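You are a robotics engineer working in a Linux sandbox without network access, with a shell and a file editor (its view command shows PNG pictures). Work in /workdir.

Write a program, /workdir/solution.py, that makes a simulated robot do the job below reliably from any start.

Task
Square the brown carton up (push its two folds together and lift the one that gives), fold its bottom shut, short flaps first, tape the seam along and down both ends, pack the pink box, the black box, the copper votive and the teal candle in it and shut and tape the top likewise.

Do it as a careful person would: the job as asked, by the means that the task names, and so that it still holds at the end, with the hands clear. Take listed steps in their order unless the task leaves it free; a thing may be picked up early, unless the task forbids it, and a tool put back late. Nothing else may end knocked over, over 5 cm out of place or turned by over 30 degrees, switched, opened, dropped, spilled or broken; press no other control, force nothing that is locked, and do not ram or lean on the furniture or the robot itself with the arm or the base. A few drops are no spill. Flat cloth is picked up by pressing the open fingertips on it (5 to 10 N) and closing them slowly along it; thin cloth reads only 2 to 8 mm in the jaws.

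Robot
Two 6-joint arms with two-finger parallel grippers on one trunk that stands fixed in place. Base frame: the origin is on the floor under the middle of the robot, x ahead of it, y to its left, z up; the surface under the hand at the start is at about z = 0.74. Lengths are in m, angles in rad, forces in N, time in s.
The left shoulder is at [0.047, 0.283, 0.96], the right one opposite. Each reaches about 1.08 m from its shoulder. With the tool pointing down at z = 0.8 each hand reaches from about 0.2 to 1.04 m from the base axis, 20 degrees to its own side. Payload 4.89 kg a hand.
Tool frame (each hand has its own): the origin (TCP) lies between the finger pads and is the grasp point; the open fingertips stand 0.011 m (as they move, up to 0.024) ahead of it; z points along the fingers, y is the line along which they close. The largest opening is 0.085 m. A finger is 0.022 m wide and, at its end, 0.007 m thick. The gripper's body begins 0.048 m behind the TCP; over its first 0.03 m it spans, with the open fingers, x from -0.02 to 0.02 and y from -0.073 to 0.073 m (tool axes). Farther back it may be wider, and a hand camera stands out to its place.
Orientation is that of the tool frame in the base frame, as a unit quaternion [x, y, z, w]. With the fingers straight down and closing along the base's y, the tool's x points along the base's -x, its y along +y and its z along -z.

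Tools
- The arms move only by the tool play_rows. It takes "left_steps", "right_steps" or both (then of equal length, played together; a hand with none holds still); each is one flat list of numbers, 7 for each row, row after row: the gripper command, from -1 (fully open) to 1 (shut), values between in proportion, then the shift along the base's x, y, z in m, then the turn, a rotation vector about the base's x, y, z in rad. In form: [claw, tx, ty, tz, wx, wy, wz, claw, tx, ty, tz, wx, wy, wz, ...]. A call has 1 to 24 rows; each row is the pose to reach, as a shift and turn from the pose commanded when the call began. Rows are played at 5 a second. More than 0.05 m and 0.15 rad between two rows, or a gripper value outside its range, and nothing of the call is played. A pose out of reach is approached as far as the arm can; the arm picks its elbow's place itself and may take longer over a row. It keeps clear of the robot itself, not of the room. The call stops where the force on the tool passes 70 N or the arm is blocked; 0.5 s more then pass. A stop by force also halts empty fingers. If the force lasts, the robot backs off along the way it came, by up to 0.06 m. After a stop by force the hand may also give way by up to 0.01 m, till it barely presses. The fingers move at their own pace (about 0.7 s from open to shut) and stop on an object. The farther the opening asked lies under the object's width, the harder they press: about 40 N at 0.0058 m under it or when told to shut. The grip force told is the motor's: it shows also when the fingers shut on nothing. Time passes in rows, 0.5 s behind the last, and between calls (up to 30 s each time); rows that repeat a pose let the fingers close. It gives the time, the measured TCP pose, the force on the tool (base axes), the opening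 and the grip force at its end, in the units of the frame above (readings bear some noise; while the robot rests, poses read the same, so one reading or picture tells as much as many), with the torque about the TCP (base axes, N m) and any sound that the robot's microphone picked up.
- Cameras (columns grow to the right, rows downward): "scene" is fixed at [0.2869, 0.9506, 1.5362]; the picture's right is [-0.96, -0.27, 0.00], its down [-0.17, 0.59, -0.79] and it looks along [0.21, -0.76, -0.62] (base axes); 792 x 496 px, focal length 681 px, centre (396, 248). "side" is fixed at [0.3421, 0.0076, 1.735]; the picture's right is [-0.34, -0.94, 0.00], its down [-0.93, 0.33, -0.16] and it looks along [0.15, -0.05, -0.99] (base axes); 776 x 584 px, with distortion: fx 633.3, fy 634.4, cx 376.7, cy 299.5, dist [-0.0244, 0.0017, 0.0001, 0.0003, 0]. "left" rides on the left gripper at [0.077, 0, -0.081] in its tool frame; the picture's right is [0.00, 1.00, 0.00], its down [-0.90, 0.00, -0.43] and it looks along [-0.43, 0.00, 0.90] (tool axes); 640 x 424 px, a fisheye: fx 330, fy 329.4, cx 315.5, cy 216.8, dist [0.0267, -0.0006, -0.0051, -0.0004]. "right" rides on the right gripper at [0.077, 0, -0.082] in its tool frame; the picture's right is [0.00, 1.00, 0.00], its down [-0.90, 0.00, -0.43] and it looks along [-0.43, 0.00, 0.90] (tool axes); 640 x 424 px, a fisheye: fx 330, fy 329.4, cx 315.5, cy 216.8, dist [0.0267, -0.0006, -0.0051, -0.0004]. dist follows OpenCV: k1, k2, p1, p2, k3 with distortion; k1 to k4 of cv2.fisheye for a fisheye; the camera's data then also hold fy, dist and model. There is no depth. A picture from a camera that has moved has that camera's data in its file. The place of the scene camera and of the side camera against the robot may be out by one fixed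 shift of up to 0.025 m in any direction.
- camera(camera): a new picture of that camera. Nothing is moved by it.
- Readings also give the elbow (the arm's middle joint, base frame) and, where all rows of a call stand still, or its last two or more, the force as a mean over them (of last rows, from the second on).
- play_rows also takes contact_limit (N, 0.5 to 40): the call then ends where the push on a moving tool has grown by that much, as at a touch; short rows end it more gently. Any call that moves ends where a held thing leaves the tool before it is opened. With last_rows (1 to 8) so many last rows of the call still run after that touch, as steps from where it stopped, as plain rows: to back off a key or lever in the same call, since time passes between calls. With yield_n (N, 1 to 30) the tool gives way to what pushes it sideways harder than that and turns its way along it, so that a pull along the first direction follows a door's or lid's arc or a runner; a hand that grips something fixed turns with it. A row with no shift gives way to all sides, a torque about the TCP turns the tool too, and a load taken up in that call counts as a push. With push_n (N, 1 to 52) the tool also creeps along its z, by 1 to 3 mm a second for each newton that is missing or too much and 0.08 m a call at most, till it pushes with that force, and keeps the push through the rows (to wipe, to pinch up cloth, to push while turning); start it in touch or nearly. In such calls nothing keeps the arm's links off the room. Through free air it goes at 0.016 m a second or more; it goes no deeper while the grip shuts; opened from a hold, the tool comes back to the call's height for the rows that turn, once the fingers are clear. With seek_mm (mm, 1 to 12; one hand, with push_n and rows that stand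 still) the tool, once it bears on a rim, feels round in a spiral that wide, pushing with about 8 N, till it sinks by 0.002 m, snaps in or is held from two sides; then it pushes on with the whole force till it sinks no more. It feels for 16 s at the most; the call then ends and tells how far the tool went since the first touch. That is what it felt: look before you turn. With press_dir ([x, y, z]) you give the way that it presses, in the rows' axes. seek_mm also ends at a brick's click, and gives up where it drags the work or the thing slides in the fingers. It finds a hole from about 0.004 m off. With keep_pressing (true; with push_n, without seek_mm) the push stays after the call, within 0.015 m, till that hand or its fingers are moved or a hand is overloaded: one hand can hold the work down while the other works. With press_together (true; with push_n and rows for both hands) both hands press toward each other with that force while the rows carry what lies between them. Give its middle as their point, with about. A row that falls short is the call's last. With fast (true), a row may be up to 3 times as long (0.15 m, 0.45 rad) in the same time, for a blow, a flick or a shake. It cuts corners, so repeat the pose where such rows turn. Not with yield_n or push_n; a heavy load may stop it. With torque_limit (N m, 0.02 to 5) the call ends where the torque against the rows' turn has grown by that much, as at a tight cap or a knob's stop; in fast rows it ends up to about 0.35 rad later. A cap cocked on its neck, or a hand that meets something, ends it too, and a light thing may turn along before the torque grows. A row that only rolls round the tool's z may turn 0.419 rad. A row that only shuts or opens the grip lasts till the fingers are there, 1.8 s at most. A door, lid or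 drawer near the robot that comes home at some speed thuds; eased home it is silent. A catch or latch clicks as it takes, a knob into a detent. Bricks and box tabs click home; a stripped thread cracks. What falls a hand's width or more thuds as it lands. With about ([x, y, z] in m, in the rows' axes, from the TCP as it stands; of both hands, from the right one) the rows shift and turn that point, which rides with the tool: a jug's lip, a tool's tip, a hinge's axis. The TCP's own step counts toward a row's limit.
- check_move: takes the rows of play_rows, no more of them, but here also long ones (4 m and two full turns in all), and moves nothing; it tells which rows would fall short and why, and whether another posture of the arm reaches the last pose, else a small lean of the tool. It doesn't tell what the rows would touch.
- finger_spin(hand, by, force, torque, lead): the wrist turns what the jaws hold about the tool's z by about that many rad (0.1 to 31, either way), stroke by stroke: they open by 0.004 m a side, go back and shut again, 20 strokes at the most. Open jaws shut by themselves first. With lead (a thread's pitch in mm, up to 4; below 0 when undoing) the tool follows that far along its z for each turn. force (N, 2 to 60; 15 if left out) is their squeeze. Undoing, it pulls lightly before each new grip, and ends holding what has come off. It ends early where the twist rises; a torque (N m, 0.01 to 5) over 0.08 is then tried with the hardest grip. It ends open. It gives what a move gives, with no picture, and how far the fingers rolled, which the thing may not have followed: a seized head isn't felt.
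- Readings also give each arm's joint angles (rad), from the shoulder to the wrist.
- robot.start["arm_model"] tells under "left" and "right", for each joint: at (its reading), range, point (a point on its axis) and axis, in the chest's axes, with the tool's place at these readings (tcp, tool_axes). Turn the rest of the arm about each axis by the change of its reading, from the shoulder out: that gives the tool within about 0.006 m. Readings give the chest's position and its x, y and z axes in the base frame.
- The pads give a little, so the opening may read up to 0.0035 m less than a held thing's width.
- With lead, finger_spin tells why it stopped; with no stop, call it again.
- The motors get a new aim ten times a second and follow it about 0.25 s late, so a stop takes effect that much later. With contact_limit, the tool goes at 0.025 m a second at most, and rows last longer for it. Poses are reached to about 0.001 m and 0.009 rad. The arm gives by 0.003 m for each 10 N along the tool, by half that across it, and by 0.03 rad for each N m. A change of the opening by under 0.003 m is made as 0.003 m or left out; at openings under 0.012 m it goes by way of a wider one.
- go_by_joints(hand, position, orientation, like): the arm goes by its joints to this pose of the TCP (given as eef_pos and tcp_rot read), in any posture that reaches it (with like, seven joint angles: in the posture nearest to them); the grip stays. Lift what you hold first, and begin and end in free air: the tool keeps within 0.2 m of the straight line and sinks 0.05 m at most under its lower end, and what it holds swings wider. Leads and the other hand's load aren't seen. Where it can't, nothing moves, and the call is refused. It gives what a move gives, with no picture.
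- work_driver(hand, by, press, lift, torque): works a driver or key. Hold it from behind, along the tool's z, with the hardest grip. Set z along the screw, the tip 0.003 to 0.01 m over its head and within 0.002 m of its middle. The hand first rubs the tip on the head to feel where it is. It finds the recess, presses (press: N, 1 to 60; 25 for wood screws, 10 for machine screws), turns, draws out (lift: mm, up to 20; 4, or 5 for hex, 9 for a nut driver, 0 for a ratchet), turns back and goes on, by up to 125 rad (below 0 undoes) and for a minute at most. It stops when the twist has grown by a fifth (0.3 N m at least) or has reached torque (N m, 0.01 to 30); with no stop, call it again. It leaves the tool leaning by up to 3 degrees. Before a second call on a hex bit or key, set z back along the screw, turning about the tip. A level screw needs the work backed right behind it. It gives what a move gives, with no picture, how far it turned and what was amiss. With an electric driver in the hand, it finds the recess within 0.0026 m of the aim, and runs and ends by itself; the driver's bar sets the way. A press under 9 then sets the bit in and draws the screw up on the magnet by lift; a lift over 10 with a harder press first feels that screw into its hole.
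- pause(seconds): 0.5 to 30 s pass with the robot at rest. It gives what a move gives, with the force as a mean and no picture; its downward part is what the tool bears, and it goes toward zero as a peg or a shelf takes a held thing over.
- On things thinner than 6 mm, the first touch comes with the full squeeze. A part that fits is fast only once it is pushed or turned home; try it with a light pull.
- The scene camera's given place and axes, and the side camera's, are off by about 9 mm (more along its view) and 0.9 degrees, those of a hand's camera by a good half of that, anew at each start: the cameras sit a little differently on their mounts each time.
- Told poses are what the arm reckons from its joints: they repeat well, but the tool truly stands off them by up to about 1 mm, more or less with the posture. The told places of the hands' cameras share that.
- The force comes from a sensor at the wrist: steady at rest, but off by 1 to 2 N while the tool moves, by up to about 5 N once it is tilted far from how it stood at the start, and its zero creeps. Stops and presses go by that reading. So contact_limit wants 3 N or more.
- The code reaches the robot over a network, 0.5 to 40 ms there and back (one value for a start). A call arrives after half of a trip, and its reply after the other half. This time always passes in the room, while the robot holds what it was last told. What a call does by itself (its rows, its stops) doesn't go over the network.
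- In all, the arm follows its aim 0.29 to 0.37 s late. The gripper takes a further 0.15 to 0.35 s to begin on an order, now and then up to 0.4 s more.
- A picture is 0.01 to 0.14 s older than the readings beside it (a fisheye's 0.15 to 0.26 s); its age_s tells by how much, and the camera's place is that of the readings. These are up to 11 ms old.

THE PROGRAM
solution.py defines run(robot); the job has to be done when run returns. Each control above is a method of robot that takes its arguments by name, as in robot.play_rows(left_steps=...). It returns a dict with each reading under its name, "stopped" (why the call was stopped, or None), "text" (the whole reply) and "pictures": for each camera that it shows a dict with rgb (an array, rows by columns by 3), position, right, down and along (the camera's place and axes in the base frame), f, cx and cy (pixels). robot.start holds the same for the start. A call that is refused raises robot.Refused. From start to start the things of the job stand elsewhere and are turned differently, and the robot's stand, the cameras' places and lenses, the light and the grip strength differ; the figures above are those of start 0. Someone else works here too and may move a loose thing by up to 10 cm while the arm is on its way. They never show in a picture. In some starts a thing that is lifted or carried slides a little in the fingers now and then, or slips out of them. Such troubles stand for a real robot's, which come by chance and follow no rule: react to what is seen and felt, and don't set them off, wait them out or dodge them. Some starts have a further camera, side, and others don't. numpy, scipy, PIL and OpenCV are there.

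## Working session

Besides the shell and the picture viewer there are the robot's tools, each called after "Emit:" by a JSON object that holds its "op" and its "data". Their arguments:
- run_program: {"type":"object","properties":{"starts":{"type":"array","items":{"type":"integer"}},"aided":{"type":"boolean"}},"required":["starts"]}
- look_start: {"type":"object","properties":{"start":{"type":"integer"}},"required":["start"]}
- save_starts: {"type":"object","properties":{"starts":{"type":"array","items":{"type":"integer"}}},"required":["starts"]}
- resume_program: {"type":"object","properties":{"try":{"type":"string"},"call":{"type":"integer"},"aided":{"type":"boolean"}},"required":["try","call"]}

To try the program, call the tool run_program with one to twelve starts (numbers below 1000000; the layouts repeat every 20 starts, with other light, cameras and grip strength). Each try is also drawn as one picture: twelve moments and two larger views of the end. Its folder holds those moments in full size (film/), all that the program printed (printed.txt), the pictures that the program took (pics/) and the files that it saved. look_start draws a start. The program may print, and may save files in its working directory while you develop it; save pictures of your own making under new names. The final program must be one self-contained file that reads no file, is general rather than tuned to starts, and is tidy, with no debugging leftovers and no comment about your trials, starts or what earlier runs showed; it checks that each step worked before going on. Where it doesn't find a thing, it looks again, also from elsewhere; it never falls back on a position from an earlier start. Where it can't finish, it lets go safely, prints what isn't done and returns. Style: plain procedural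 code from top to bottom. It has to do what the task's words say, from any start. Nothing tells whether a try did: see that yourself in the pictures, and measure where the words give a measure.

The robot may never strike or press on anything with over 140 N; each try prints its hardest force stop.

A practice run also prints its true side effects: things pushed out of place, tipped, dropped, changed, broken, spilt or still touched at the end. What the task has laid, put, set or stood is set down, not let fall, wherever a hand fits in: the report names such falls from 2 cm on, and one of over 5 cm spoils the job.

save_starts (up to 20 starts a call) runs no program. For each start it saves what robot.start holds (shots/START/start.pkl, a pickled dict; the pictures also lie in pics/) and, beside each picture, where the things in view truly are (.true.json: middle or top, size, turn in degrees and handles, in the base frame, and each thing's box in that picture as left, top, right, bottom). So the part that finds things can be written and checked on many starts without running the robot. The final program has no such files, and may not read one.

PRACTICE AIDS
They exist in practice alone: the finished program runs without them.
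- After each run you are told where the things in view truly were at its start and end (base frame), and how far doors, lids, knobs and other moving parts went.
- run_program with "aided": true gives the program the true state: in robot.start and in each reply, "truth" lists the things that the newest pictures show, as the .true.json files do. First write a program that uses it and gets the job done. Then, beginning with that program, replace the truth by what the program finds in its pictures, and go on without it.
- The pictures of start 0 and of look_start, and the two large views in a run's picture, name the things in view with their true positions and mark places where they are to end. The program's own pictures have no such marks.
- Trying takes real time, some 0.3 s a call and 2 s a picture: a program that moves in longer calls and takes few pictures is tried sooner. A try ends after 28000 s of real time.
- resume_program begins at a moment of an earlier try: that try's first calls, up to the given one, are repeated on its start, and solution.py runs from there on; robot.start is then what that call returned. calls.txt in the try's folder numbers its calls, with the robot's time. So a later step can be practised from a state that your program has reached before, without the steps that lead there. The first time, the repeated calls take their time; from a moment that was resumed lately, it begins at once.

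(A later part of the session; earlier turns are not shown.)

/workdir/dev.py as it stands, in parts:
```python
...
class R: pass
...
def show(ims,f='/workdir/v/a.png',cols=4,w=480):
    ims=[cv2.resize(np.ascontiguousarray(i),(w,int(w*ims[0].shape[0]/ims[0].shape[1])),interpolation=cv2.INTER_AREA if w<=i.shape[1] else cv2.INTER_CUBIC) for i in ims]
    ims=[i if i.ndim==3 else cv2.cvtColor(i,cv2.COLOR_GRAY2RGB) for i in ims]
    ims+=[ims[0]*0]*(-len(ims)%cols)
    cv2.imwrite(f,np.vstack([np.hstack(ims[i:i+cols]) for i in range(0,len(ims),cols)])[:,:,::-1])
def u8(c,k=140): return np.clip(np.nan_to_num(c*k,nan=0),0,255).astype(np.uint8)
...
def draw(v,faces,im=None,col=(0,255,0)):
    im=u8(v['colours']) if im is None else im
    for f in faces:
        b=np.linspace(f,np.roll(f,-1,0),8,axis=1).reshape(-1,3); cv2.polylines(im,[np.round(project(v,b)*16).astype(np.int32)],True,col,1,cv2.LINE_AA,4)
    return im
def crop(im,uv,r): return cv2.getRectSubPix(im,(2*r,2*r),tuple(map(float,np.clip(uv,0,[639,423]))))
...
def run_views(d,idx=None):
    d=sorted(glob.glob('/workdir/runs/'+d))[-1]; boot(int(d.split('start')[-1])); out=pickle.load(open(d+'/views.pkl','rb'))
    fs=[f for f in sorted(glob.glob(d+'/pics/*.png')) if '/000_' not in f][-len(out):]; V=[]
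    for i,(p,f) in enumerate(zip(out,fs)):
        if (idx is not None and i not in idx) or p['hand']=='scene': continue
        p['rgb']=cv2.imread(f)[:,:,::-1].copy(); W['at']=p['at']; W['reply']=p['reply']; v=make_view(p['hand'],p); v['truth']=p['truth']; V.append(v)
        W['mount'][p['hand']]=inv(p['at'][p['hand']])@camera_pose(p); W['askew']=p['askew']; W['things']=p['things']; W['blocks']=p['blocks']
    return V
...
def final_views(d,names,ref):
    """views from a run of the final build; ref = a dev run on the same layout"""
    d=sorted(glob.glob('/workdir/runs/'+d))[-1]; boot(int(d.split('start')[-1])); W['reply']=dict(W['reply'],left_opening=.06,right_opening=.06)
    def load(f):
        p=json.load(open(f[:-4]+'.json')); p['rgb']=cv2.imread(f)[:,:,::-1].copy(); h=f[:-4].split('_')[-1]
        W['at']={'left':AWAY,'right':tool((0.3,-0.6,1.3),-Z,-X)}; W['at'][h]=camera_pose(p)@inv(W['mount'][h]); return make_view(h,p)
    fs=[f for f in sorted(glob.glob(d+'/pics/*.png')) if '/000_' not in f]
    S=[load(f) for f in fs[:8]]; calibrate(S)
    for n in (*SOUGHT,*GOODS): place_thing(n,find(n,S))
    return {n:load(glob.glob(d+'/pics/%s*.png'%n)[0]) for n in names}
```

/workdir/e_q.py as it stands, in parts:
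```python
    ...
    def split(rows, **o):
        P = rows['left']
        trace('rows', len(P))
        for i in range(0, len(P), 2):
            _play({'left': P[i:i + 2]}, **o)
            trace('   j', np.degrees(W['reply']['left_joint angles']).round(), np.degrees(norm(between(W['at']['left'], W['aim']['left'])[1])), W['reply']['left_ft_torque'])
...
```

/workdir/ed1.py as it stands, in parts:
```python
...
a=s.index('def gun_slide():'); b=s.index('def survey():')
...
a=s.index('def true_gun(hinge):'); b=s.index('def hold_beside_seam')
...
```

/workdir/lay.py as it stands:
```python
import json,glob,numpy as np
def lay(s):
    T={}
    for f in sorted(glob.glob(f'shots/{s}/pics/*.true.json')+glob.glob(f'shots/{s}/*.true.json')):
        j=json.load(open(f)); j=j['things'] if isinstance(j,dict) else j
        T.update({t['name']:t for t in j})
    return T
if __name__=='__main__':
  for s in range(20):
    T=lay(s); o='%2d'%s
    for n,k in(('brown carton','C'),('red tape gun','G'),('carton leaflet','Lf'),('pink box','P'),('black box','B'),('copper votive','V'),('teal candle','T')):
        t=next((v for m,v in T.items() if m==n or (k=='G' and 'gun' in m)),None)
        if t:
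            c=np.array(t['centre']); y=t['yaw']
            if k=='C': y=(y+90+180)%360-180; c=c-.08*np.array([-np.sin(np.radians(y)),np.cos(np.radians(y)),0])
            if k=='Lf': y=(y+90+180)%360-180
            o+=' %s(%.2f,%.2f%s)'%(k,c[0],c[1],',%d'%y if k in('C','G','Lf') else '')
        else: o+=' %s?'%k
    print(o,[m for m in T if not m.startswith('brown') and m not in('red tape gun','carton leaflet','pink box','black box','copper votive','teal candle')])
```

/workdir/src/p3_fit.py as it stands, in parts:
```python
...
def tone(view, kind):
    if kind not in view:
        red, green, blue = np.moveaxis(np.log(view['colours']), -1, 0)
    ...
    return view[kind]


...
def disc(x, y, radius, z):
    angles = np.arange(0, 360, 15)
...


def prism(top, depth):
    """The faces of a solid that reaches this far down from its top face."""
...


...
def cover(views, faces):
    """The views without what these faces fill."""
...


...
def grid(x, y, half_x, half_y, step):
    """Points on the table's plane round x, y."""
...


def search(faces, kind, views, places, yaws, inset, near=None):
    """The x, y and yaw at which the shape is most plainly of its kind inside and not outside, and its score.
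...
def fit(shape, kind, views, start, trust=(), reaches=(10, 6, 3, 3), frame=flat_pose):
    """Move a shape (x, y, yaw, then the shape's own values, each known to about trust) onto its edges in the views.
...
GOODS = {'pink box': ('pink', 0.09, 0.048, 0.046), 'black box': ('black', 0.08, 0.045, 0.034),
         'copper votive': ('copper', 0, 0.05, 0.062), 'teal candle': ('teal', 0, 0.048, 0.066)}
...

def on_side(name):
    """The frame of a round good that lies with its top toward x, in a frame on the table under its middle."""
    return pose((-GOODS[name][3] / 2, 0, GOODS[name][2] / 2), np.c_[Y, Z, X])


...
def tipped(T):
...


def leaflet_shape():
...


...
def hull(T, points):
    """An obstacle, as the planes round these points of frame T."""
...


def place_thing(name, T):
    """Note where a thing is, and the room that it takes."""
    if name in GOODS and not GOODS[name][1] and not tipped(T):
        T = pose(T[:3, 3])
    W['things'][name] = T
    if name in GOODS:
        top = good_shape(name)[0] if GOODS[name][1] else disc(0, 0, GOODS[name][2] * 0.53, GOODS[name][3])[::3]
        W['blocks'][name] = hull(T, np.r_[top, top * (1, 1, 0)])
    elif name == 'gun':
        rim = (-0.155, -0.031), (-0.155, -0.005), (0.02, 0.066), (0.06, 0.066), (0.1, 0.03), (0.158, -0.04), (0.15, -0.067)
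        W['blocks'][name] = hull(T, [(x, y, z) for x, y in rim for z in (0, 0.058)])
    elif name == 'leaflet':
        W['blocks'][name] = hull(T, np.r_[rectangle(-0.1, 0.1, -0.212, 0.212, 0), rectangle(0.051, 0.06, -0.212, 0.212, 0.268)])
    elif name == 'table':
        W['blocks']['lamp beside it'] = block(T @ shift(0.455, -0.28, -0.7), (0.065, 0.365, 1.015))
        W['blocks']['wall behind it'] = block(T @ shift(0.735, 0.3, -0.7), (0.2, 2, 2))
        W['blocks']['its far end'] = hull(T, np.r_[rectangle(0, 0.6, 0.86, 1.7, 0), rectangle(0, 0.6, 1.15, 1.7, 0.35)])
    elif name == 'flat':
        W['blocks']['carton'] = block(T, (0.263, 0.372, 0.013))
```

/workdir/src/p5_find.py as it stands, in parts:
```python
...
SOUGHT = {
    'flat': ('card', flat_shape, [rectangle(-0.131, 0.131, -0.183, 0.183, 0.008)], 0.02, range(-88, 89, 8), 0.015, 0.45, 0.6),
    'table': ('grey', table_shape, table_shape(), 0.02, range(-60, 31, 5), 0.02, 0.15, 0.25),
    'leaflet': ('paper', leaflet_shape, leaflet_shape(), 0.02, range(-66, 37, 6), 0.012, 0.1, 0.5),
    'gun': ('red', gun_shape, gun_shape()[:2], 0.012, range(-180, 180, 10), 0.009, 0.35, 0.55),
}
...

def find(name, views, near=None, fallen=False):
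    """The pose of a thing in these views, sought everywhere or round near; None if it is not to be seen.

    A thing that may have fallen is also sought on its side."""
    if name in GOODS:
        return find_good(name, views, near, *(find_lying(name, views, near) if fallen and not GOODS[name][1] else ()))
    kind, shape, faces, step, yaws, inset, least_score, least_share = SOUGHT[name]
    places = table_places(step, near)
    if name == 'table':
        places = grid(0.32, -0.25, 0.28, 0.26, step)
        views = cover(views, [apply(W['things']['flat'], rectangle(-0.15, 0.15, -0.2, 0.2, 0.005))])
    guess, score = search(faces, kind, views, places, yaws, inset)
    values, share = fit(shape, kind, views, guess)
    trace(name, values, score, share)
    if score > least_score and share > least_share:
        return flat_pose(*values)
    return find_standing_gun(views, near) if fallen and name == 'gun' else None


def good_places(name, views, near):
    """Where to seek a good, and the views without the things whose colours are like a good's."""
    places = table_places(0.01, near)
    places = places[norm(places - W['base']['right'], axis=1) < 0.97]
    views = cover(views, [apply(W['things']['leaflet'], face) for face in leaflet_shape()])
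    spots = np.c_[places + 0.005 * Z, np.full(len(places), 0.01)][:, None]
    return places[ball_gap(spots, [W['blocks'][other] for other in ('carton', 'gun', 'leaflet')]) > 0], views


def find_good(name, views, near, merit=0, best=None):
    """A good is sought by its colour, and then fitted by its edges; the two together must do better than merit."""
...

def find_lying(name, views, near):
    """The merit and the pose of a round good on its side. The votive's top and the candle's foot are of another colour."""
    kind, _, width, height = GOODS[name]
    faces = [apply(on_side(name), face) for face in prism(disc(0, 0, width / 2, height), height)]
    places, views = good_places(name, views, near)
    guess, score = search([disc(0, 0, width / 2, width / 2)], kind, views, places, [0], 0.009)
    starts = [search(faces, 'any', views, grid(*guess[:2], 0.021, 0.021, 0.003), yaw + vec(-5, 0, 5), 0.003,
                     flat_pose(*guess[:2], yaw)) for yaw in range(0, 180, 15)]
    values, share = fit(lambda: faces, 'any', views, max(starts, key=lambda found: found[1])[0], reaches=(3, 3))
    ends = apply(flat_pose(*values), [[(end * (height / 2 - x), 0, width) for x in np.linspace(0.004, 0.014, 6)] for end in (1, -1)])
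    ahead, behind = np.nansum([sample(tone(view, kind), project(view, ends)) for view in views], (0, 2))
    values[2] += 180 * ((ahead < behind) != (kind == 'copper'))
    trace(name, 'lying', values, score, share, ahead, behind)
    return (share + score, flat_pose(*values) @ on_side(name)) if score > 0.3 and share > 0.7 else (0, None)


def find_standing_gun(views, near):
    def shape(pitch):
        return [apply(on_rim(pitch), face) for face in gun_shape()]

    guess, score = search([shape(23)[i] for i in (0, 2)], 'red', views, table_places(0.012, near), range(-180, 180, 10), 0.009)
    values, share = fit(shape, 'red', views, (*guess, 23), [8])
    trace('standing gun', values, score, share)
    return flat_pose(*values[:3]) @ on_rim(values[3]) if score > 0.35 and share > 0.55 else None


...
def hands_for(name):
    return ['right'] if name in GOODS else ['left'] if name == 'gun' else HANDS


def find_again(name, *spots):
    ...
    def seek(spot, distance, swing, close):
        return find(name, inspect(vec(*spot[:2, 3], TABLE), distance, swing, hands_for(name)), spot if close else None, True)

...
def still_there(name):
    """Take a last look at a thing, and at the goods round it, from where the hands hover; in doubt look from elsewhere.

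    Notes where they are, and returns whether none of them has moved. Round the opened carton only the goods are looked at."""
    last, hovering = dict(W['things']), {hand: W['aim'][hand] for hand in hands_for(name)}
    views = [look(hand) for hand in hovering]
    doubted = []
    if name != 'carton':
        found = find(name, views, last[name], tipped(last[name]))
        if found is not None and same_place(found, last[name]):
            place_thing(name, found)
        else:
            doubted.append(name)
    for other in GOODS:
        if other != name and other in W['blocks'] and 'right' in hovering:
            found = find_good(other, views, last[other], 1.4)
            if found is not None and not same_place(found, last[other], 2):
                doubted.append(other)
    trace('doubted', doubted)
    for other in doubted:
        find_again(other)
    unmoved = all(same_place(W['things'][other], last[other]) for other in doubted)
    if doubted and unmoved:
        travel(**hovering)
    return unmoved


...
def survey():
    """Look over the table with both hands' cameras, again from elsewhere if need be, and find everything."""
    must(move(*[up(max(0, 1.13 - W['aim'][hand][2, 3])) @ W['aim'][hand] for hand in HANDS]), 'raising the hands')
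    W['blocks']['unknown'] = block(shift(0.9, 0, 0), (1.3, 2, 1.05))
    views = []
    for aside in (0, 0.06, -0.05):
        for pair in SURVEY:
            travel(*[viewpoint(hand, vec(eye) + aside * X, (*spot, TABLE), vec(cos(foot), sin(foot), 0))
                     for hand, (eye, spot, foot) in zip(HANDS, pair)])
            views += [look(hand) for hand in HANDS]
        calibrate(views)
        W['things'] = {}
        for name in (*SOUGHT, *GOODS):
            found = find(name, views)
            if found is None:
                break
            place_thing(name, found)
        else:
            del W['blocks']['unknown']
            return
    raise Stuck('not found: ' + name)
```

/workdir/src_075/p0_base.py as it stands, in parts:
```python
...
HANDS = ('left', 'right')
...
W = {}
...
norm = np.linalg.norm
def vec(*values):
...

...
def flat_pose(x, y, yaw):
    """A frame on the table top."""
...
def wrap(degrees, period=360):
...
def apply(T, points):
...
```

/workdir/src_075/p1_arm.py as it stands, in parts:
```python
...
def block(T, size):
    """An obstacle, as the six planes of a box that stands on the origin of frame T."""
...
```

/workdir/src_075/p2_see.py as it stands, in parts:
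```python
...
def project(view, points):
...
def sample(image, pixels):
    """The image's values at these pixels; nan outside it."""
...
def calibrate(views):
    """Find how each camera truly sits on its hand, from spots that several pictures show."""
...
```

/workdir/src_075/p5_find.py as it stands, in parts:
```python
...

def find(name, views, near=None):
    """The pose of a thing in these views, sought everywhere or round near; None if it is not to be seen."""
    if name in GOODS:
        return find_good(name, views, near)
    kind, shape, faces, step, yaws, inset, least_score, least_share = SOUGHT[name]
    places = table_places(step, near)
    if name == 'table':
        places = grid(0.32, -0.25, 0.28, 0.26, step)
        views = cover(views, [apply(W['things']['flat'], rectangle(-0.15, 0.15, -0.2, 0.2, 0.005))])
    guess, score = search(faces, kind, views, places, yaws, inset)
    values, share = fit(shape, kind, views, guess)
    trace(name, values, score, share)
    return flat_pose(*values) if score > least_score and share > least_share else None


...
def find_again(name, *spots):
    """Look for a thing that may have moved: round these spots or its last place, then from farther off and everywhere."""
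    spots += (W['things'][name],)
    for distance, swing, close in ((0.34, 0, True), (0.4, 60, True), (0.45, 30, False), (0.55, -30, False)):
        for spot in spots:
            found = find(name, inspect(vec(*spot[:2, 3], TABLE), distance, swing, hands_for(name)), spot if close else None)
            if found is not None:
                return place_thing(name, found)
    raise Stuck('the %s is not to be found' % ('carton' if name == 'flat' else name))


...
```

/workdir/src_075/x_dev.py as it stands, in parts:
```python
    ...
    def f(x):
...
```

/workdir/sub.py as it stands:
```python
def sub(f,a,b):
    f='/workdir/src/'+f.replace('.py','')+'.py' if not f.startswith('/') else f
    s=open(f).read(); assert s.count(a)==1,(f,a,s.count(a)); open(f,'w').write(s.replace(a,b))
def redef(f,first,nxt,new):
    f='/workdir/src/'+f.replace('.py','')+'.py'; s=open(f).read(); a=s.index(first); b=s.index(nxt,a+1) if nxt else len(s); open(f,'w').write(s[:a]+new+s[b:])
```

View /workdir/v/a.png

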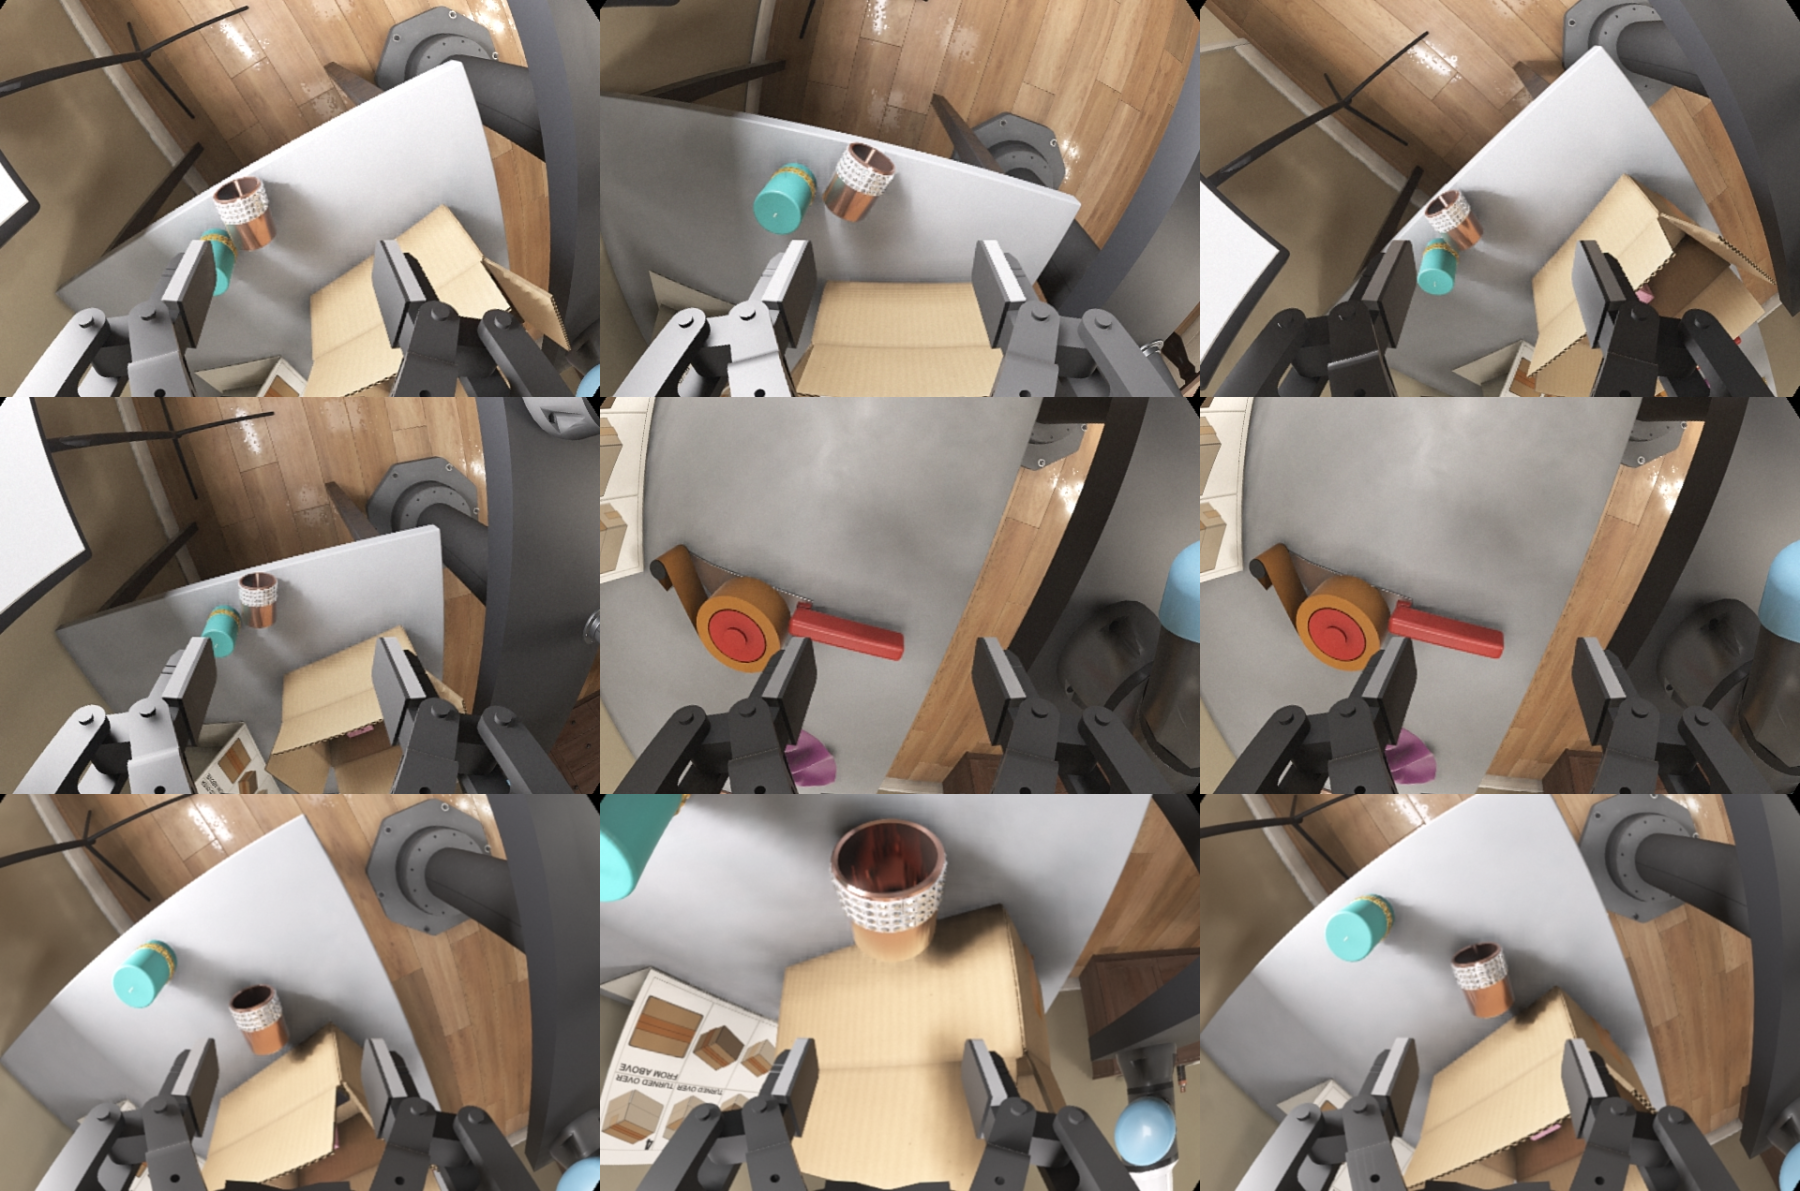

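```bash
cd /workdir && cat > ed.py <<'E'
from sub import *
sub('p3_fit', '''        rim = (-0.155, -0.031), (-0.155, -0.005), (0.02, 0.066), (0.06, 0.066), (0.1, 0.03), (0.158, -0.04), (0.15, -0.067)
        W['blocks'][name] = hull(T, [(x, y, z) for x, y in rim for z in (0, 0.058)])
''', '''        W['blocks'][name] = hull(T, np.concatenate(gun_bulk()))
''')
sub('p3_fit', '''def on_side(name):''', '''def gun_bulk():
    corners = (-0.155, -0.031), (-0.155, -0.005), (0.02, 0.066), (0.06, 0.066), (0.1, 0.03), (0.158, -0.04), (0.15, -0.067)
    return prism(vec([(x, y, 0.058) for x, y in corners]), 0.058)


def on_side(name):''')
sub('p5_find', '''    views = cover(views, [apply(W['things']['leaflet'], face) for face in leaflet_shape()])
''', '''    views = cover(views, [apply(W['things'][other], face) for other, shape in (('leaflet', leaflet_shape), ('gun', gun_bulk))
                          for face in shape()])
''')
redef('p5_find', 'def find_lying', 'def find_standing_gun', '''def find_lying(name, views, near):
    """The merit and the pose of a round good on its side. The votive's top and the candle's foot are of another colour."""
    kind, _, width, height = GOODS[name]
    faces = [apply(on_side(name), face) for face in prism(disc(0, 0, width / 2, height), height)]
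    places, views = good_places(name, views, near)
    guess, score = search([disc(0, 0, width / 2, width / 2)], kind, views, places, [0], 0.009)
    if score < 0.25:
        return 0, None
    starts = [search(faces, 'any', views, grid(*guess[:2], 0.04, 0.04, 0.004), yaw + vec(-5, 0, 5), 0.003,
                     flat_pose(*guess[:2], yaw)) for yaw in range(0, 180, 15)]
    values, share = max((fit(lambda: faces, 'any', views, start, reaches=(5, 3, 3))
                         for start, _ in sorted(starts, key=lambda found: -found[1])[:4]), key=lambda found: found[1])
    ends = apply(flat_pose(*values), [[(end * (height / 2 - x), 0, width) for x in np.linspace(0.004, 0.014, 6)] for end in (1, -1)])
    ahead, behind = np.nansum([sample(tone(view, kind), project(view, ends)) for view in views], (0, 2))
    values[2] += 180 * ((ahead < behind) != (kind == 'copper'))
    trace(name, 'lying', values, score, share, ahead, behind)
    return (share + score, flat_pose(*values) @ on_side(name)) if share > 0.7 else (0, None)


''')
E
python3 ed.py
cat > t_ly2.py <<'E'
exec(open('/workdir/dev.py').read())
L=[]
def trace(*a): L.append(a)
if os.path.exists('ov.py'): exec(open('ov.py').read())
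V,T='copper votive','teal candle'
S=[('078_start626',V,255,[(45,),(46,47),(48,49),(50,51)]),('078_start620',V,255,[(72,),(73,74),(75,76),(77,),(78,79),(80,81)])]
import re
for d in ('078_start620','078_start631'):
    last=[]; h=None
    for l in open('runs/'+d+'/log.txt'):
        m=re.search(r'pic (\d+) right',l)
        if m: last.append(int(m[1]))
        m=re.search(r'EXP lay (\w+ \w+) .*\[(.*)\]',l)
        if m: n=m[1]; z=list(map(float,m[2].split())); h=np.degrees(np.arctan2(z[1],z[0]))
        if h is not None and n+' lying [' in l and not (d.endswith('620') and n==V):
            S.append((d,n,h,[tuple(last[-2:])]))
        if ' grasp ' in l or 'doubted' in l or 'lying [' in l: last=[]
ims=[]
for d,n,h,ks in S:
    for k in ks:
        vs=run_views(d,k); t=[v['truth'][n]['centre'] for v in vs if n in v['truth']]
        L.clear(); t0=time.time(); m,g=find_lying(n,vs,W['things'][n]); b=L[-1] if L else None; dt=time.time()-t0
        L.clear(); find_good(n,vs,W['things'][n]); a=max(L,key=lambda x:x[2]+x[3])
        print(d,k,n[:4],'up %.2f %.2f'%a[2:4], b and 'lying %.2f %.2f err %s %.0f ends %.1f %.1f'%(*b[3:5],((b[2][:2]-t[0][:2])*1000).round() if t else '?',wrap(b[2][2]-h),*b[5:7]),'ACC' if g is not None else '','%.1fs'%dt,flush=True)
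        if b and 'P' in sys.argv:
            v=vs[-1]; G=flat_pose(*b[2])@on_side(n); ims.append(crop(draw(v,[apply(G,disc(0,0,.025,z)) for z in (0,GOODS[n][3])]),project(v,apply(G,[(0,0,.03)]))[0],90))
if ims: show(ims,cols=6,w=300)
E
python3 t_ly2.py P
```

```text
078_start626 (45,) copp up 0.67 0.70 lying 0.68 0.79 err [-3. -2.] -1 ends 5.1 0.0 ACC 0.6s
078_start626 (46, 47) copp up 0.45 0.52 lying 0.77 0.78 err [-1. -4.] -3 ends 12.0 0.1 ACC 0.8s
078_start626 (48, 49) copp up 0.55 0.59 lying 0.66 0.86 err [-2. -2.] -3 ends 9.2 0.1 ACC 1.3s
078_start626 (50, 51) copp up 0.43 0.56 lying 0.73 0.89 err [ 1. -2.] -8 ends 6.2 0.0 ACC 0.7s
078_start620 (72,) copp up 0.49 0.53 lying 0.53 0.85 err [-1. -2.] -1 ends 3.7 0.3 ACC 0.6s
078_start620 (73, 74) copp up 0.32 0.54 lying 0.56 0.80 err [-1. -3.] 5 ends 5.1 0.3 ACC 0.8s
078_start620 (75, 76) copp up 0.48 0.68 lying 0.61 0.87 err [-1. -2.] -2 ends 9.1 0.2 ACC 0.8s
078_start620 (77,) copp up 0.54 0.42 lying 0.82 0.58 err [-12. -32.] 172 ends 0.0 4.4  0.7s
078_start620 (78, 79) copp up 0.39 0.45 lying 0.54 0.87 err [-1. -2.] -1 ends 6.0 0.0 ACC 0.9s
078_start620 (80, 81) copp up 0.58 0.58 lying 0.62 0.91 err [-1. -2.] -1 ends 9.9 0.1 ACC 0.8s
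078_start620 (89, 90) teal up 0.49 0.47 lying 0.73 0.99 err [-0. -1.] 1 ends 8.4 11.8 ACC 0.6s
078_start620 (91,) teal up 0.68 0.52 lying 0.84 0.93 err [ 1. -1.] 1 ends 4.2 5.3 ACC 0.5s
078_start631 (52, 53) copp up 0.51 0.55 lying 0.70 0.83 err [-1. -3.] -1 ends 11.7 0.5 ACC 0.8s
078_start631 (54,) copp up 0.45 0.32 lying 0.79 0.53 err [-30.  21.] 8 ends 0.0 0.0  0.6s
078_start631 (55, 56) copp up 0.53 0.53 lying 0.72 0.83 err [-1. -2.] -2 ends 11.8 0.1 ACC 0.9s
078_start631 (59,) teal up 0.78 0.51 lying 0.83 0.85 err [-1. -1.] 0 ends 4.0 6.0 ACC 0.6s
078_start631 (62, 63) teal up 0.63 0.44 lying 0.76 0.98 err [-0. -2.] 0 ends 7.5 12.0 ACC 0.7s
078_start631 (64,) teal up 0.83 0.46 lying 0.68 0.88 err [-1. -1.] 0 ends 3.8 6.0 ACC 0.7s
```

```bash
cd /workdir && cat > ed.py <<'E'
from sub import *
sub('p5_find', '''def find(name, views, near=None, fallen=False):
    """The pose of a thing in these views, sought everywhere or round near; None if it is not to be seen.

    A thing that may have fallen is also sought on its side."""
    if name in GOODS:
        return find_good(name, views, near, *(find_lying(name, views, near) if fallen and not GOODS[name][1] else ()))
''', '''def find(name, views, near=None):
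    """The pose of a thing in these views, sought everywhere or round near, also on its side; None if it is not to be seen."""
    if name in GOODS:
        return find_good(name, views, near, *(() if GOODS[name][1] else find_lying(name, views, near)))
''')
sub('p5_find', "if fallen and name == 'gun' else", "if name == 'gun' else")
sub('p5_find', "spot if close else None, True)", "spot if close else None)")
sub('p5_find', "last[name], tipped(last[name]))", "last[name])")
E
python3 ed.py
cat > t_ly.py <<'E'
exec(open('/workdir/dev.py').read())
L=[]
def trace(*a): L.append(a)
for d in sys.argv[1:]:
    V=run_views(d); out=[p for p in pickle.load(open(glob.glob('/workdir/runs/'+d)[0]+'/views.pkl','rb')) if p['hand']!='scene']
    res=[]
    for i,(v,p) in enumerate(zip(V,out)):
        if i<8 or p['hand']!='right': continue
        W['things']=p['things']; W['blocks']=dict(p['blocks'])
        if 'gun' not in W['blocks']: continue
        for n in ('copper votive','teal candle'):
            if n not in W['blocks']: continue
            T=W['things'][n]
            if i==8 or len(res)<2 and not any(r[0]=='S'+n[0] for r in res):
                pass
            if norm(p['at']['right'][:2,3]-T[:2,3])>0.04 or p['at']['right'][2,3]>0.9: continue
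            L.clear(); f=find_good(n,[v],T); a=max(L,key=lambda x:x[2]+x[3]); m,g=find_lying(n,[v],T); b=L[-1]
            res.append('%s%d %.2f/%.2f%s'%(n[0],i,a[2]+a[3],b[3]+b[4],'!' if m>a[2]+a[3] or (m and f is None) else '*' if m else ''))
    W['things']=out[8]['things']; W['blocks']=dict(out[8]['blocks']); W['blocks']['carton']=block(W['things']['flat'],(0.263,0.372,0.013))
    S=run_views(d,range(8)); W['things']=out[8]['things']; W['blocks']=dict(out[8]['blocks']); calibrate(S)
    for n in ('copper votive','teal candle'):
        L.clear(); f=find_good(n,S,None); a=max(L,key=lambda x:x[2]+x[3]); m,g=find_lying(n,S,None); b=L[-1]
        res.append('S%s %.2f/%.2f(%.2f)%s'%(n[0],a[2]+a[3],b[3]+b[4] if len(b)>4 else 0,b[4] if len(b)>4 else 0,'!' if m>a[2]+a[3] or (m and f is None) else '*' if m else ''))
    print(d,*res,flush=True)
E
export OMP_NUM_THREADS=1; (python3 t_ly.py 074_start60{0,1,2,5,6,7} 072_start5{03,04,09} > v/o1.txt 2>&1 & python3 t_ly.py 074_start6{08,11,12,13,14,15} 072_start5{16,19} 072_start310 > v/o2.txt 2>&1; wait); cat v/o1.txt v/o2.txt
```

```text
074_start600 c16 1.67/1.50 c49 1.70/1.43 t50 1.54/1.21 Sc 1.58/0.86(0.53) St 1.13/1.43(0.70)!
074_start601 t13 1.63/1.18 c58 1.62/1.37 t59 1.64/1.09 Sc 1.74/1.22(0.69) St 1.67/1.28(0.61)
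074_start602 c41 1.78/1.37 t42 1.52/1.07 Sc 1.63/0.88(0.53) St 1.66/1.40(0.70)*
074_start605 c44 1.66/1.33 t45 1.56/1.11 Sc 1.59/0.94(0.59) St 1.60/1.24(0.65)
074_start606 t13 1.67/1.26 c49 1.75/1.45 t50 1.56/1.14 Sc 1.65/1.06(0.66) St 1.69/1.33(0.65)
074_start607 t8 1.59/1.21 c9 1.73/1.37 c17 1.57/1.08 c44 1.73/1.45 t45 1.56/1.17 Sc 1.69/0.90(0.57) St 1.60/1.40(0.65)
072_start503 t9 1.60/1.09 c14 1.66/1.47 c52 1.75/1.40 t53 1.59/1.20 Sc 1.69/0.92(0.54) St 1.61/1.20(0.58)
072_start504 c53 1.81/1.40 t54 1.56/1.14 Sc 1.54/0.91(0.59) St 1.53/1.23(0.64)
072_start509 c12 1.70/1.52 t13 1.69/1.20 c20 1.70/1.43 c49 1.70/1.49 t50 1.59/1.15 Sc 1.63/0.97(0.54) St 1.59/1.23(0.61)
074_start608 c43 1.46/1.53 t48 1.60/1.15 t49 1.45/1.46! t52 1.62/1.09 Sc 1.67/1.01(0.66) St 1.68/1.40(0.66)
074_start611 t9 1.54/1.16 c48 1.79/1.18 t49 1.71/1.20 Sc 1.70/0.99(0.53) St 1.70/1.21(0.60)
074_start612 t9 1.50/1.23 t10 1.45/1.23 t13 1.60/1.17 c14 1.58/1.48 c47 1.69/1.41 t48 1.74/1.17 t49 1.72/1.11 t52 1.61/1.21 t53 1.67/1.18 t56 1.55/1.11 Sc 1.61/0.92(0.49) St 1.35/1.25(0.60)
074_start613 t8 1.59/1.08 c16 1.64/1.07 c43 1.67/1.30 t44 1.65/1.00 Sc 1.71/1.00(0.66) St 1.67/1.25(0.59)
074_start614 t14 1.43/1.26 c51 1.75/1.51 t52 1.67/1.21 Sc 1.71/0.95(0.56) St 1.61/1.25(0.66)
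074_start615 c9 1.68/1.56 c46 1.67/1.33 t47 1.60/1.22 Sc 1.64/0.77(0.41) St 1.67/1.37(0.68)
072_start516 c43 1.80/1.52 t44 1.51/1.14 Sc 1.66/0.91(0.59) St 1.63/1.35(0.63)
072_start519 c8 1.51/1.43 t15 1.65/1.06 c57 1.74/1.50 t58 1.74/1.07 Sc 1.67/1.09(0.67) St 1.57/1.36(0.61)
072_start310 t8 1.67/1.17 c10 1.54/1.51 c49 1.75/1.38 t50 1.63/1.11 Sc 1.54/0.90(0.51) St 1.59/1.25(0.61)
```

```bash
cd /workdir && cat > ed.py <<'E'
from sub import *
sub('p5_find', '''def find(name, views, near=None):
    """The pose of a thing in these views, sought everywhere or round near, also on its side; None if it is not to be seen."""
    if name in GOODS:
        return find_good(name, views, near, *(() if GOODS[name][1] else find_lying(name, views, near)))
''', '''def find(name, views, near=None, handled=True):
    """The pose of a thing in these views, sought everywhere or round near; None if it is not to be seen.

    Once things have been handled, they are also sought on their sides."""
    if name in GOODS:
        return find_good(name, views, near, *(find_lying(name, views, near) if handled and not GOODS[name][1] else ()))
''')
sub('p5_find', "if name == 'gun' else None", "if handled and name == 'gun' else None")
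sub('p5_find', "found = find(name, views)\n", "found = find(name, views, handled=False)\n")
sub('p5_find', "if share > 0.7 else (0, None)", "if share > 0.74 else (0, None)")
E
python3 ed.py; sed -i 's/place_thing(n,find(n,S))/place_thing(n,find(n,S,None,False))/' dev.py; grep -m12 -E "teal|copper" runs/074_start600/log.txt; cat > t_s.py <<'E'
exec(open('/workdir/dev.py').read())
L=[]
def trace(*a): L.append(a)
for d in sys.argv[1:]:
    S=run_views(d,range(8)); W['things']={}; W['askew']={h:np.eye(4) for h in HANDS}; calibrate(S); r=[]
    for n in (*SOUGHT,*GOODS):
        L.clear(); f=find(n,S,None,False); place_thing(n,f)
        if n in GOODS: a=max(L,key=lambda x:x[2]+x[3]); r.append('%s %.2f %.2f'%(n[:4],a[2],a[3]))
    print(d,*r,flush=True)
E
export OMP_NUM_THREADS=1; (python3 t_s.py 074_start60{0,1,2,5,6,7} 072_start5{03,04,09} 071_start417 > v/o1.txt 2>&1 & python3 t_s.py 074_start6{08,11,12,13,14,15} 072_start5{16,19} 072_start310 071_start418 > v/o2.txt 2>&1; wait); cat v/o1.txt v/o2.txt
```

```text
  41.1 copper votive [ 0.513 -0.15  -3.524] 0.791 0.806
  41.1 teal candle [ 0.56  -0.281 -3.117] 0.312 0.882
  41.1 teal candle [ 0.56  -0.283  1.401] 0.244 0.905
  41.1 teal candle [ 0.559 -0.239  5.088] 0.057 0.49
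  41.1 station (0.520 0.040 0.740 | 12.0) 45 place (0.546 0.080 0.740 | 0.1) ['copper votive']
  41.1 parking copper votive (0.450 -0.170 0.740 | -120.0)
  41.1 grasp copper votive (0.513 -0.150 0.740 | -165.0) [0.004 0.    0.057] 0.024
  74.4 copper votive [ 0.513 -0.15   0.723] 0.907 0.763
  74.4 teal candle [ 0.53  -0.253  1.162] 0.828 0.508
 101.0 copper votive [ 0.45  -0.174 -1.971] 0.533 0.72
 101.0 teal candle [ 0.534 -0.178  6.063] 0.265 0.122
 141.9 copper votive [ 0.446 -0.17   0.952] 0.453 0.832
Traceback (most recent call last):
  File "/workdir/t_s.py", line 7, in <module>
    L.clear(); f=find(n,S,None,False); place_thing(n,f)
                                       ~~~~~~~~~~~^^^^^
  File "<string>", line 772, in place_thing
  File "<string>", line 762, in hull
  File "<string>", line 80, in apply
TypeError: 'NoneType' object is not subscriptable
074_start608 pink 0.66 0.97 blac 0.57 0.94 copp 0.83 0.85 teal 0.75 0.93
074_start611 pink 0.43 0.96 blac 0.53 0.90 copp 0.82 0.88 teal 0.78 0.92
074_start612 pink 0.61 0.94 blac 0.56 0.98 copp 0.80 0.80 teal 0.43 0.92
074_start613 pink 0.54 0.89 blac 0.55 0.93 copp 0.86 0.85 teal 0.76 0.91
074_start614 pink 0.63 0.98 blac 0.45 0.89 copp 0.85 0.86 teal 0.69 0.92
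074_start615 pink 0.58 0.96 blac 0.51 0.98 copp 0.82 0.83 teal 0.75 0.92
072_start516 pink 0.52 0.91 blac 0.52 0.97 copp 0.83 0.83 teal 0.69 0.93
072_start519 pink 0.19 0.71 blac 0.54 0.90 copp 0.81 0.86 teal 0.65 0.92
072_start310 pink 0.37 0.93 blac 0.53 0.89 copp 0.72 0.82 teal 0.70 0.89
071_start418 pink 0.57 0.96 blac 0.40 0.93 copp 0.83 0.83 teal 0.74 0.93
```

```bash
cd /workdir && grep -vE " pic |    \. " runs/074_start600/log.txt | head -20; grep -vE " pic |    \. " runs/078_start620/log.txt | head -20;  sed -i 's/    S=run_views/  try:\n    S=run_views/; s/^    print(d,\*r,flush=True)/    print(d,*r,flush=True)\n  except Exception as e: print(d,"missing",n,L)/' t_s.py; python3 t_s.py 074_start60{0,1,2,5,6,7} 072_start5{03,04,09} 071_start417
```

```text
   0.0 ===== 0 find the things
  15.8 flat [0.545 0.08  0.144] 0.819 0.968
  15.8 table [ 0.345 -0.332  0.016] 0.393 0.454
  15.8 leaflet [0.886 0.081 0.246] 0.604 0.967
  15.8 gun [ 0.549  0.375 10.078] 0.684 0.871
  15.8 pink box [  0.485  -0.263 127.437] 0.205 0.35
  15.8 pink box [ 0.463 -0.196 29.181] 0.198 0.351
  15.8 pink box [ 0.459 -0.2   27.121] 0.187 0.361
  41.1 flat [0.546 0.08  0.138] 0.817 0.978
  41.1 table [ 0.346 -0.332  0.05 ] 0.408 0.489
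  41.1 leaflet [0.886 0.081 0.272] 0.638 0.981
  41.1 gun [ 0.549  0.374 10.13 ] 0.691 0.875
  41.1 pink box [  0.467  -0.275 116.332] 0.226 0.679
  41.1 pink box [ 0.464 -0.194 32.275] 0.191 0.358
  41.1 pink box [ 0.459 -0.198 29.786] 0.177 0.355
  41.1 black box [ 0.646 -0.255 -0.08 ] 0.326 0.814
  41.1 black box [ 0.644 -0.245 17.508] 0.212 0.532
  41.1 black box [ 0.902 -0.156  1.381] 0.158 0.209
  41.1 copper votive [ 0.513 -0.15  -3.524] 0.791 0.806
  41.1 teal candle [ 0.56  -0.281 -3.117] 0.312 0.882
   0.0 ===== 0 find the things
  15.6 flat [0.545 0.081 0.149] 0.882 0.985
  15.6 table [ 0.346 -0.331  0.146] 0.426 0.499
  15.6 leaflet [0.885 0.081 0.182] 0.723 0.983
  15.6 gun [0.549 0.375 9.939] 0.745 0.899
  15.6 pink box [  0.466  -0.274 116.209] 0.383 0.841
  15.6 black box [  0.593  -0.251 114.07 ] 0.268 0.474
  15.6 black box [ 0.91  -0.156  1.957] 0.199 0.215
  15.6 black box [  0.646  -0.257 126.267] 0.187 0.441
  42.0 flat [0.545 0.081 0.107] 0.881 0.983
  42.0 table [ 0.346 -0.331  0.114] 0.445 0.514
  42.0 leaflet [0.885 0.081 0.14 ] 0.733 0.991
  42.0 gun [0.549 0.375 9.917] 0.741 0.907
  42.0 pink box [  0.466  -0.274 116.315] 0.361 0.834
  42.0 pink box [ 0.459 -0.196 32.624] 0.226 0.37
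  42.0 pink box [  0.465  -0.274 116.217] 0.179 0.84
  42.0 black box [ 0.645 -0.254 -0.348] 0.267 0.823
  42.0 black box [ 0.907 -0.156  1.687] 0.191 0.213
  42.0 black box [ 0.645 -0.248 10.893] 0.185 0.603
  42.0 copper votive [ 0.51  -0.15   1.121] 0.799 0.783
074_start600 missing pink box [('pink box', array([  0.4854,  -0.2629, 127.4366]), np.float64(0.204761454564499), np.float64(0.3504424778761062)), ('pink box', array([ 0.4631, -0.1962, 29.1815]), np.float64(0.19840455726933923), np.float64(0.3505747126436782)), ('pink box', array([ 0.4586, -0.1995, 27.1206]), np.float64(0.1865352378580785), np.float64(0.3609271523178808))]
074_start601 pink 0.45 0.81 blac 0.44 0.89 copp 0.82 0.92 teal 0.78 0.90
074_start602 pink 0.54 0.86 blac 0.45 0.81 copp 0.79 0.84 teal 0.74 0.92
074_start605 pink 0.55 0.96 blac 0.40 0.93 copp 0.77 0.82 teal 0.66 0.94
074_start606 pink 0.60 0.97 blac 0.42 0.95 copp 0.84 0.81 teal 0.77 0.92
074_start607 pink 0.63 0.96 blac 0.57 0.93 copp 0.84 0.85 teal 0.68 0.92
072_start503 pink 0.59 0.98 blac 0.43 0.92 copp 0.87 0.82 teal 0.72 0.89
072_start504 pink 0.53 0.92 blac 0.39 0.94 copp 0.71 0.83 teal 0.61 0.92
072_start509 pink 0.46 0.84 blac 0.25 0.89 copp 0.79 0.85 teal 0.69 0.90
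071_start417 pink 0.53 0.93 blac 0.56 0.88 copp 0.81 0.81 teal 0.76 0.92
```

```bash
cd /workdir && cat > t_s2.py <<'E'
exec(open('/workdir/dev.py').read())
ims=[]
for d in ('074_start600','078_start620'):
    S=run_views(d,range(8)); W['things']={}; W['askew']={h:np.eye(4) for h in HANDS}; calibrate(S)
    for kind in (None,'pink','black'):
        for v in [S[i] for i in (1,2,3,5,7)]:
            im=u8(v['colours']) if kind is None else u8(np.nan_to_num(tone(v,kind),nan=.3),255)
            ims.append(crop(im if im.ndim==3 else np.dstack([im]*3),project(v,vec([(.55,-.25,.76)]))[0],110))
show(ims,cols=5,w=300)
E
python3 t_s2.py; cat src/p2_see.py
```

```text
# ---------------------------------------------------------------- the hand cameras

def camera_pose(picture):
    axes = np.c_[picture['right'], picture['down'], picture['along']]
    return pose(picture['position'], Rotation.from_matrix(axes).as_matrix())


def viewpoint(hand, eye, target, toward):
    """The tool pose from which the hand's camera looks at target, with its picture's foot toward that side."""
    along = unit(vec(target) - eye)
    down = unit(toward - along * (toward @ along))
    return pose(eye, np.c_[np.cross(down, along), down, along]) @ inv(W['mount'][hand])


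def fisheye(view, angle):
    return angle * np.polyval([*view['dist'][::-1], 1], angle * angle)


def project(view, points):
    local = apply(inv(view['told'] @ W['askew'][view['hand']]), points)
    radius = np.hypot(local[..., 0], local[..., 1]) + 1e-9
    scale = fisheye(view, np.minimum(np.arctan2(radius, local[..., 2]), 1.5)) / radius
    return local[..., :2] * scale[..., None] * view['focal'] + view['centre']


def rays(view, pixels):
    """The directions of these pixels in the camera's own frame."""
    offset = (pixels - view['centre']) / view['focal']
    radius = norm(offset, axis=-1, keepdims=True) + 1e-9
    angle = np.interp(radius, fisheye(view, np.linspace(0, 1.5, 400)), np.linspace(0, 1.5, 400))
    return np.concatenate([offset / radius * np.sin(angle), np.cos(angle)], -1)


def sample(image, pixels):
    """The image's values at these pixels; nan outside it."""
    rows = pixels.reshape(-1, pixels.shape[-2], 2).astype(np.float32)
    values = [cv2.remap(image, rows[i:i + 30000], None, cv2.INTER_LINEAR, borderValue=[np.nan] * 4)
              for i in range(0, len(rows), 30000)]
    return np.concatenate(values).reshape(pixels.shape[:-1] + image.shape[2:])


def make_view(hand, picture):
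    """A picture with its colours balanced on the grey table, and nan where the robot is in the way."""
    view = {'hand': hand, 'told': camera_pose(picture), 'dist': picture['dist'], 'raw': picture['rgb'],
            'focal': vec(picture['f'], picture['fy']), 'centre': vec(picture['cx'], picture['cy'])}
    hidden = (cv2.blur(picture['rgb'].max(2), (5, 5)) < 3).astype(np.uint8)
    for other in HANDS:
        for ball in arm_balls(other, solve_joints(other, W['at'][other]), opening(other)):
            local = apply(inv(view['told']), ball[:3])
            if local[2] > max(ball[3], 0.2 * norm(local)):
                size = 1.15 * np.arcsin(ball[3] / norm(local)) * picture['f'] + 14
                cv2.circle(hidden, project(view, ball[:3]).astype(int), int(size), 1, -1)
    colours = cv2.GaussianBlur(picture['rgb'].astype(np.float32), (0, 0), 0.6) + 1
    colours[hidden > 0] = np.nan
    seen = colours[::3, ::3].reshape(-1, 3)
    seen = seen[(seen[:, 1] > 70) & (seen.max(1) < 235)]
    tints = np.log(seen / seen[:, 1:2])
    tint = np.zeros(3)
    for width in (0.2, 0.12, 0.08, 0.05):
        near = norm(tints - tint, axis=1) < width
        tint = np.median(tints[near], 0) if near.sum() > 200 else tint
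    level = np.median(seen[near, 1]) if near.sum() > 200 else 140
    view['colours'] = (colours / np.exp(tint) / level).astype(np.float32)
    return view


def look(hand):
    reply = W['robot'].camera(camera=hand)
    note(reply)
    return make_view(hand, reply['pictures'][hand])


def calibrate(views):
    """Find how each camera truly sits on its hand, from spots that several pictures show."""
    sift = cv2.SIFT_create(1500, contrastThreshold=0.02, enable_precise_upscale=True)
    spots = []
    for view in views:
        points, codes = sift.detectAndCompute(cv2.cvtColor(view['raw'], cv2.COLOR_RGB2GRAY),
                                              np.isfinite(view['colours'][..., 0]).astype(np.uint8))
        spots.append((rays(view, vec([point.pt for point in points])), codes))
    pairs = []
    for i, j in itertools.combinations(range(len(views)), 2):
        found = [(a.queryIdx, a.trainIdx) for a, b in cv2.BFMatcher().knnMatch(spots[i][1], spots[j][1], k=2)
                 if a.distance < 0.75 * b.distance]
        if found:
            first, second = np.transpose(found)
            pairs.append((i, j, spots[i][0][first], spots[j][0][second]))

    def askew(values):
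        return {hand: pose(v[:3], Rotation.from_rotvec(v[3:]).as_matrix()) for hand, v in zip(HANDS, values.reshape(2, 6))}

    def misses(values):
        mounts = askew(values)
        frames = [view['told'] @ mounts[view['hand']] for view in views]
        out = []
        for i, j, a, b in pairs:
            a, b, line = a @ frames[i][:3, :3].T, b @ frames[j][:3, :3].T, unit(frames[j][:3, 3] - frames[i][:3, 3])
            across = np.cross(a, line)
            out.append(np.sum(across * b, 1) / np.hypot(norm(across, axis=1), norm(np.cross(b, line), axis=1)))
        return np.concatenate(out) * 330

    values = np.zeros(12)
    for scale in (4, 1.5, 0.5):
        good = np.abs(misses(values)) < 4 * scale
        values = least_squares(lambda v: np.r_[misses(v)[good], v * np.tile(np.repeat([60, 30], 3), 2)], values,
                               loss='cauchy', f_scale=scale, x_scale=0.01).x
    W['askew'] = askew(values)
    return good.sum()
```

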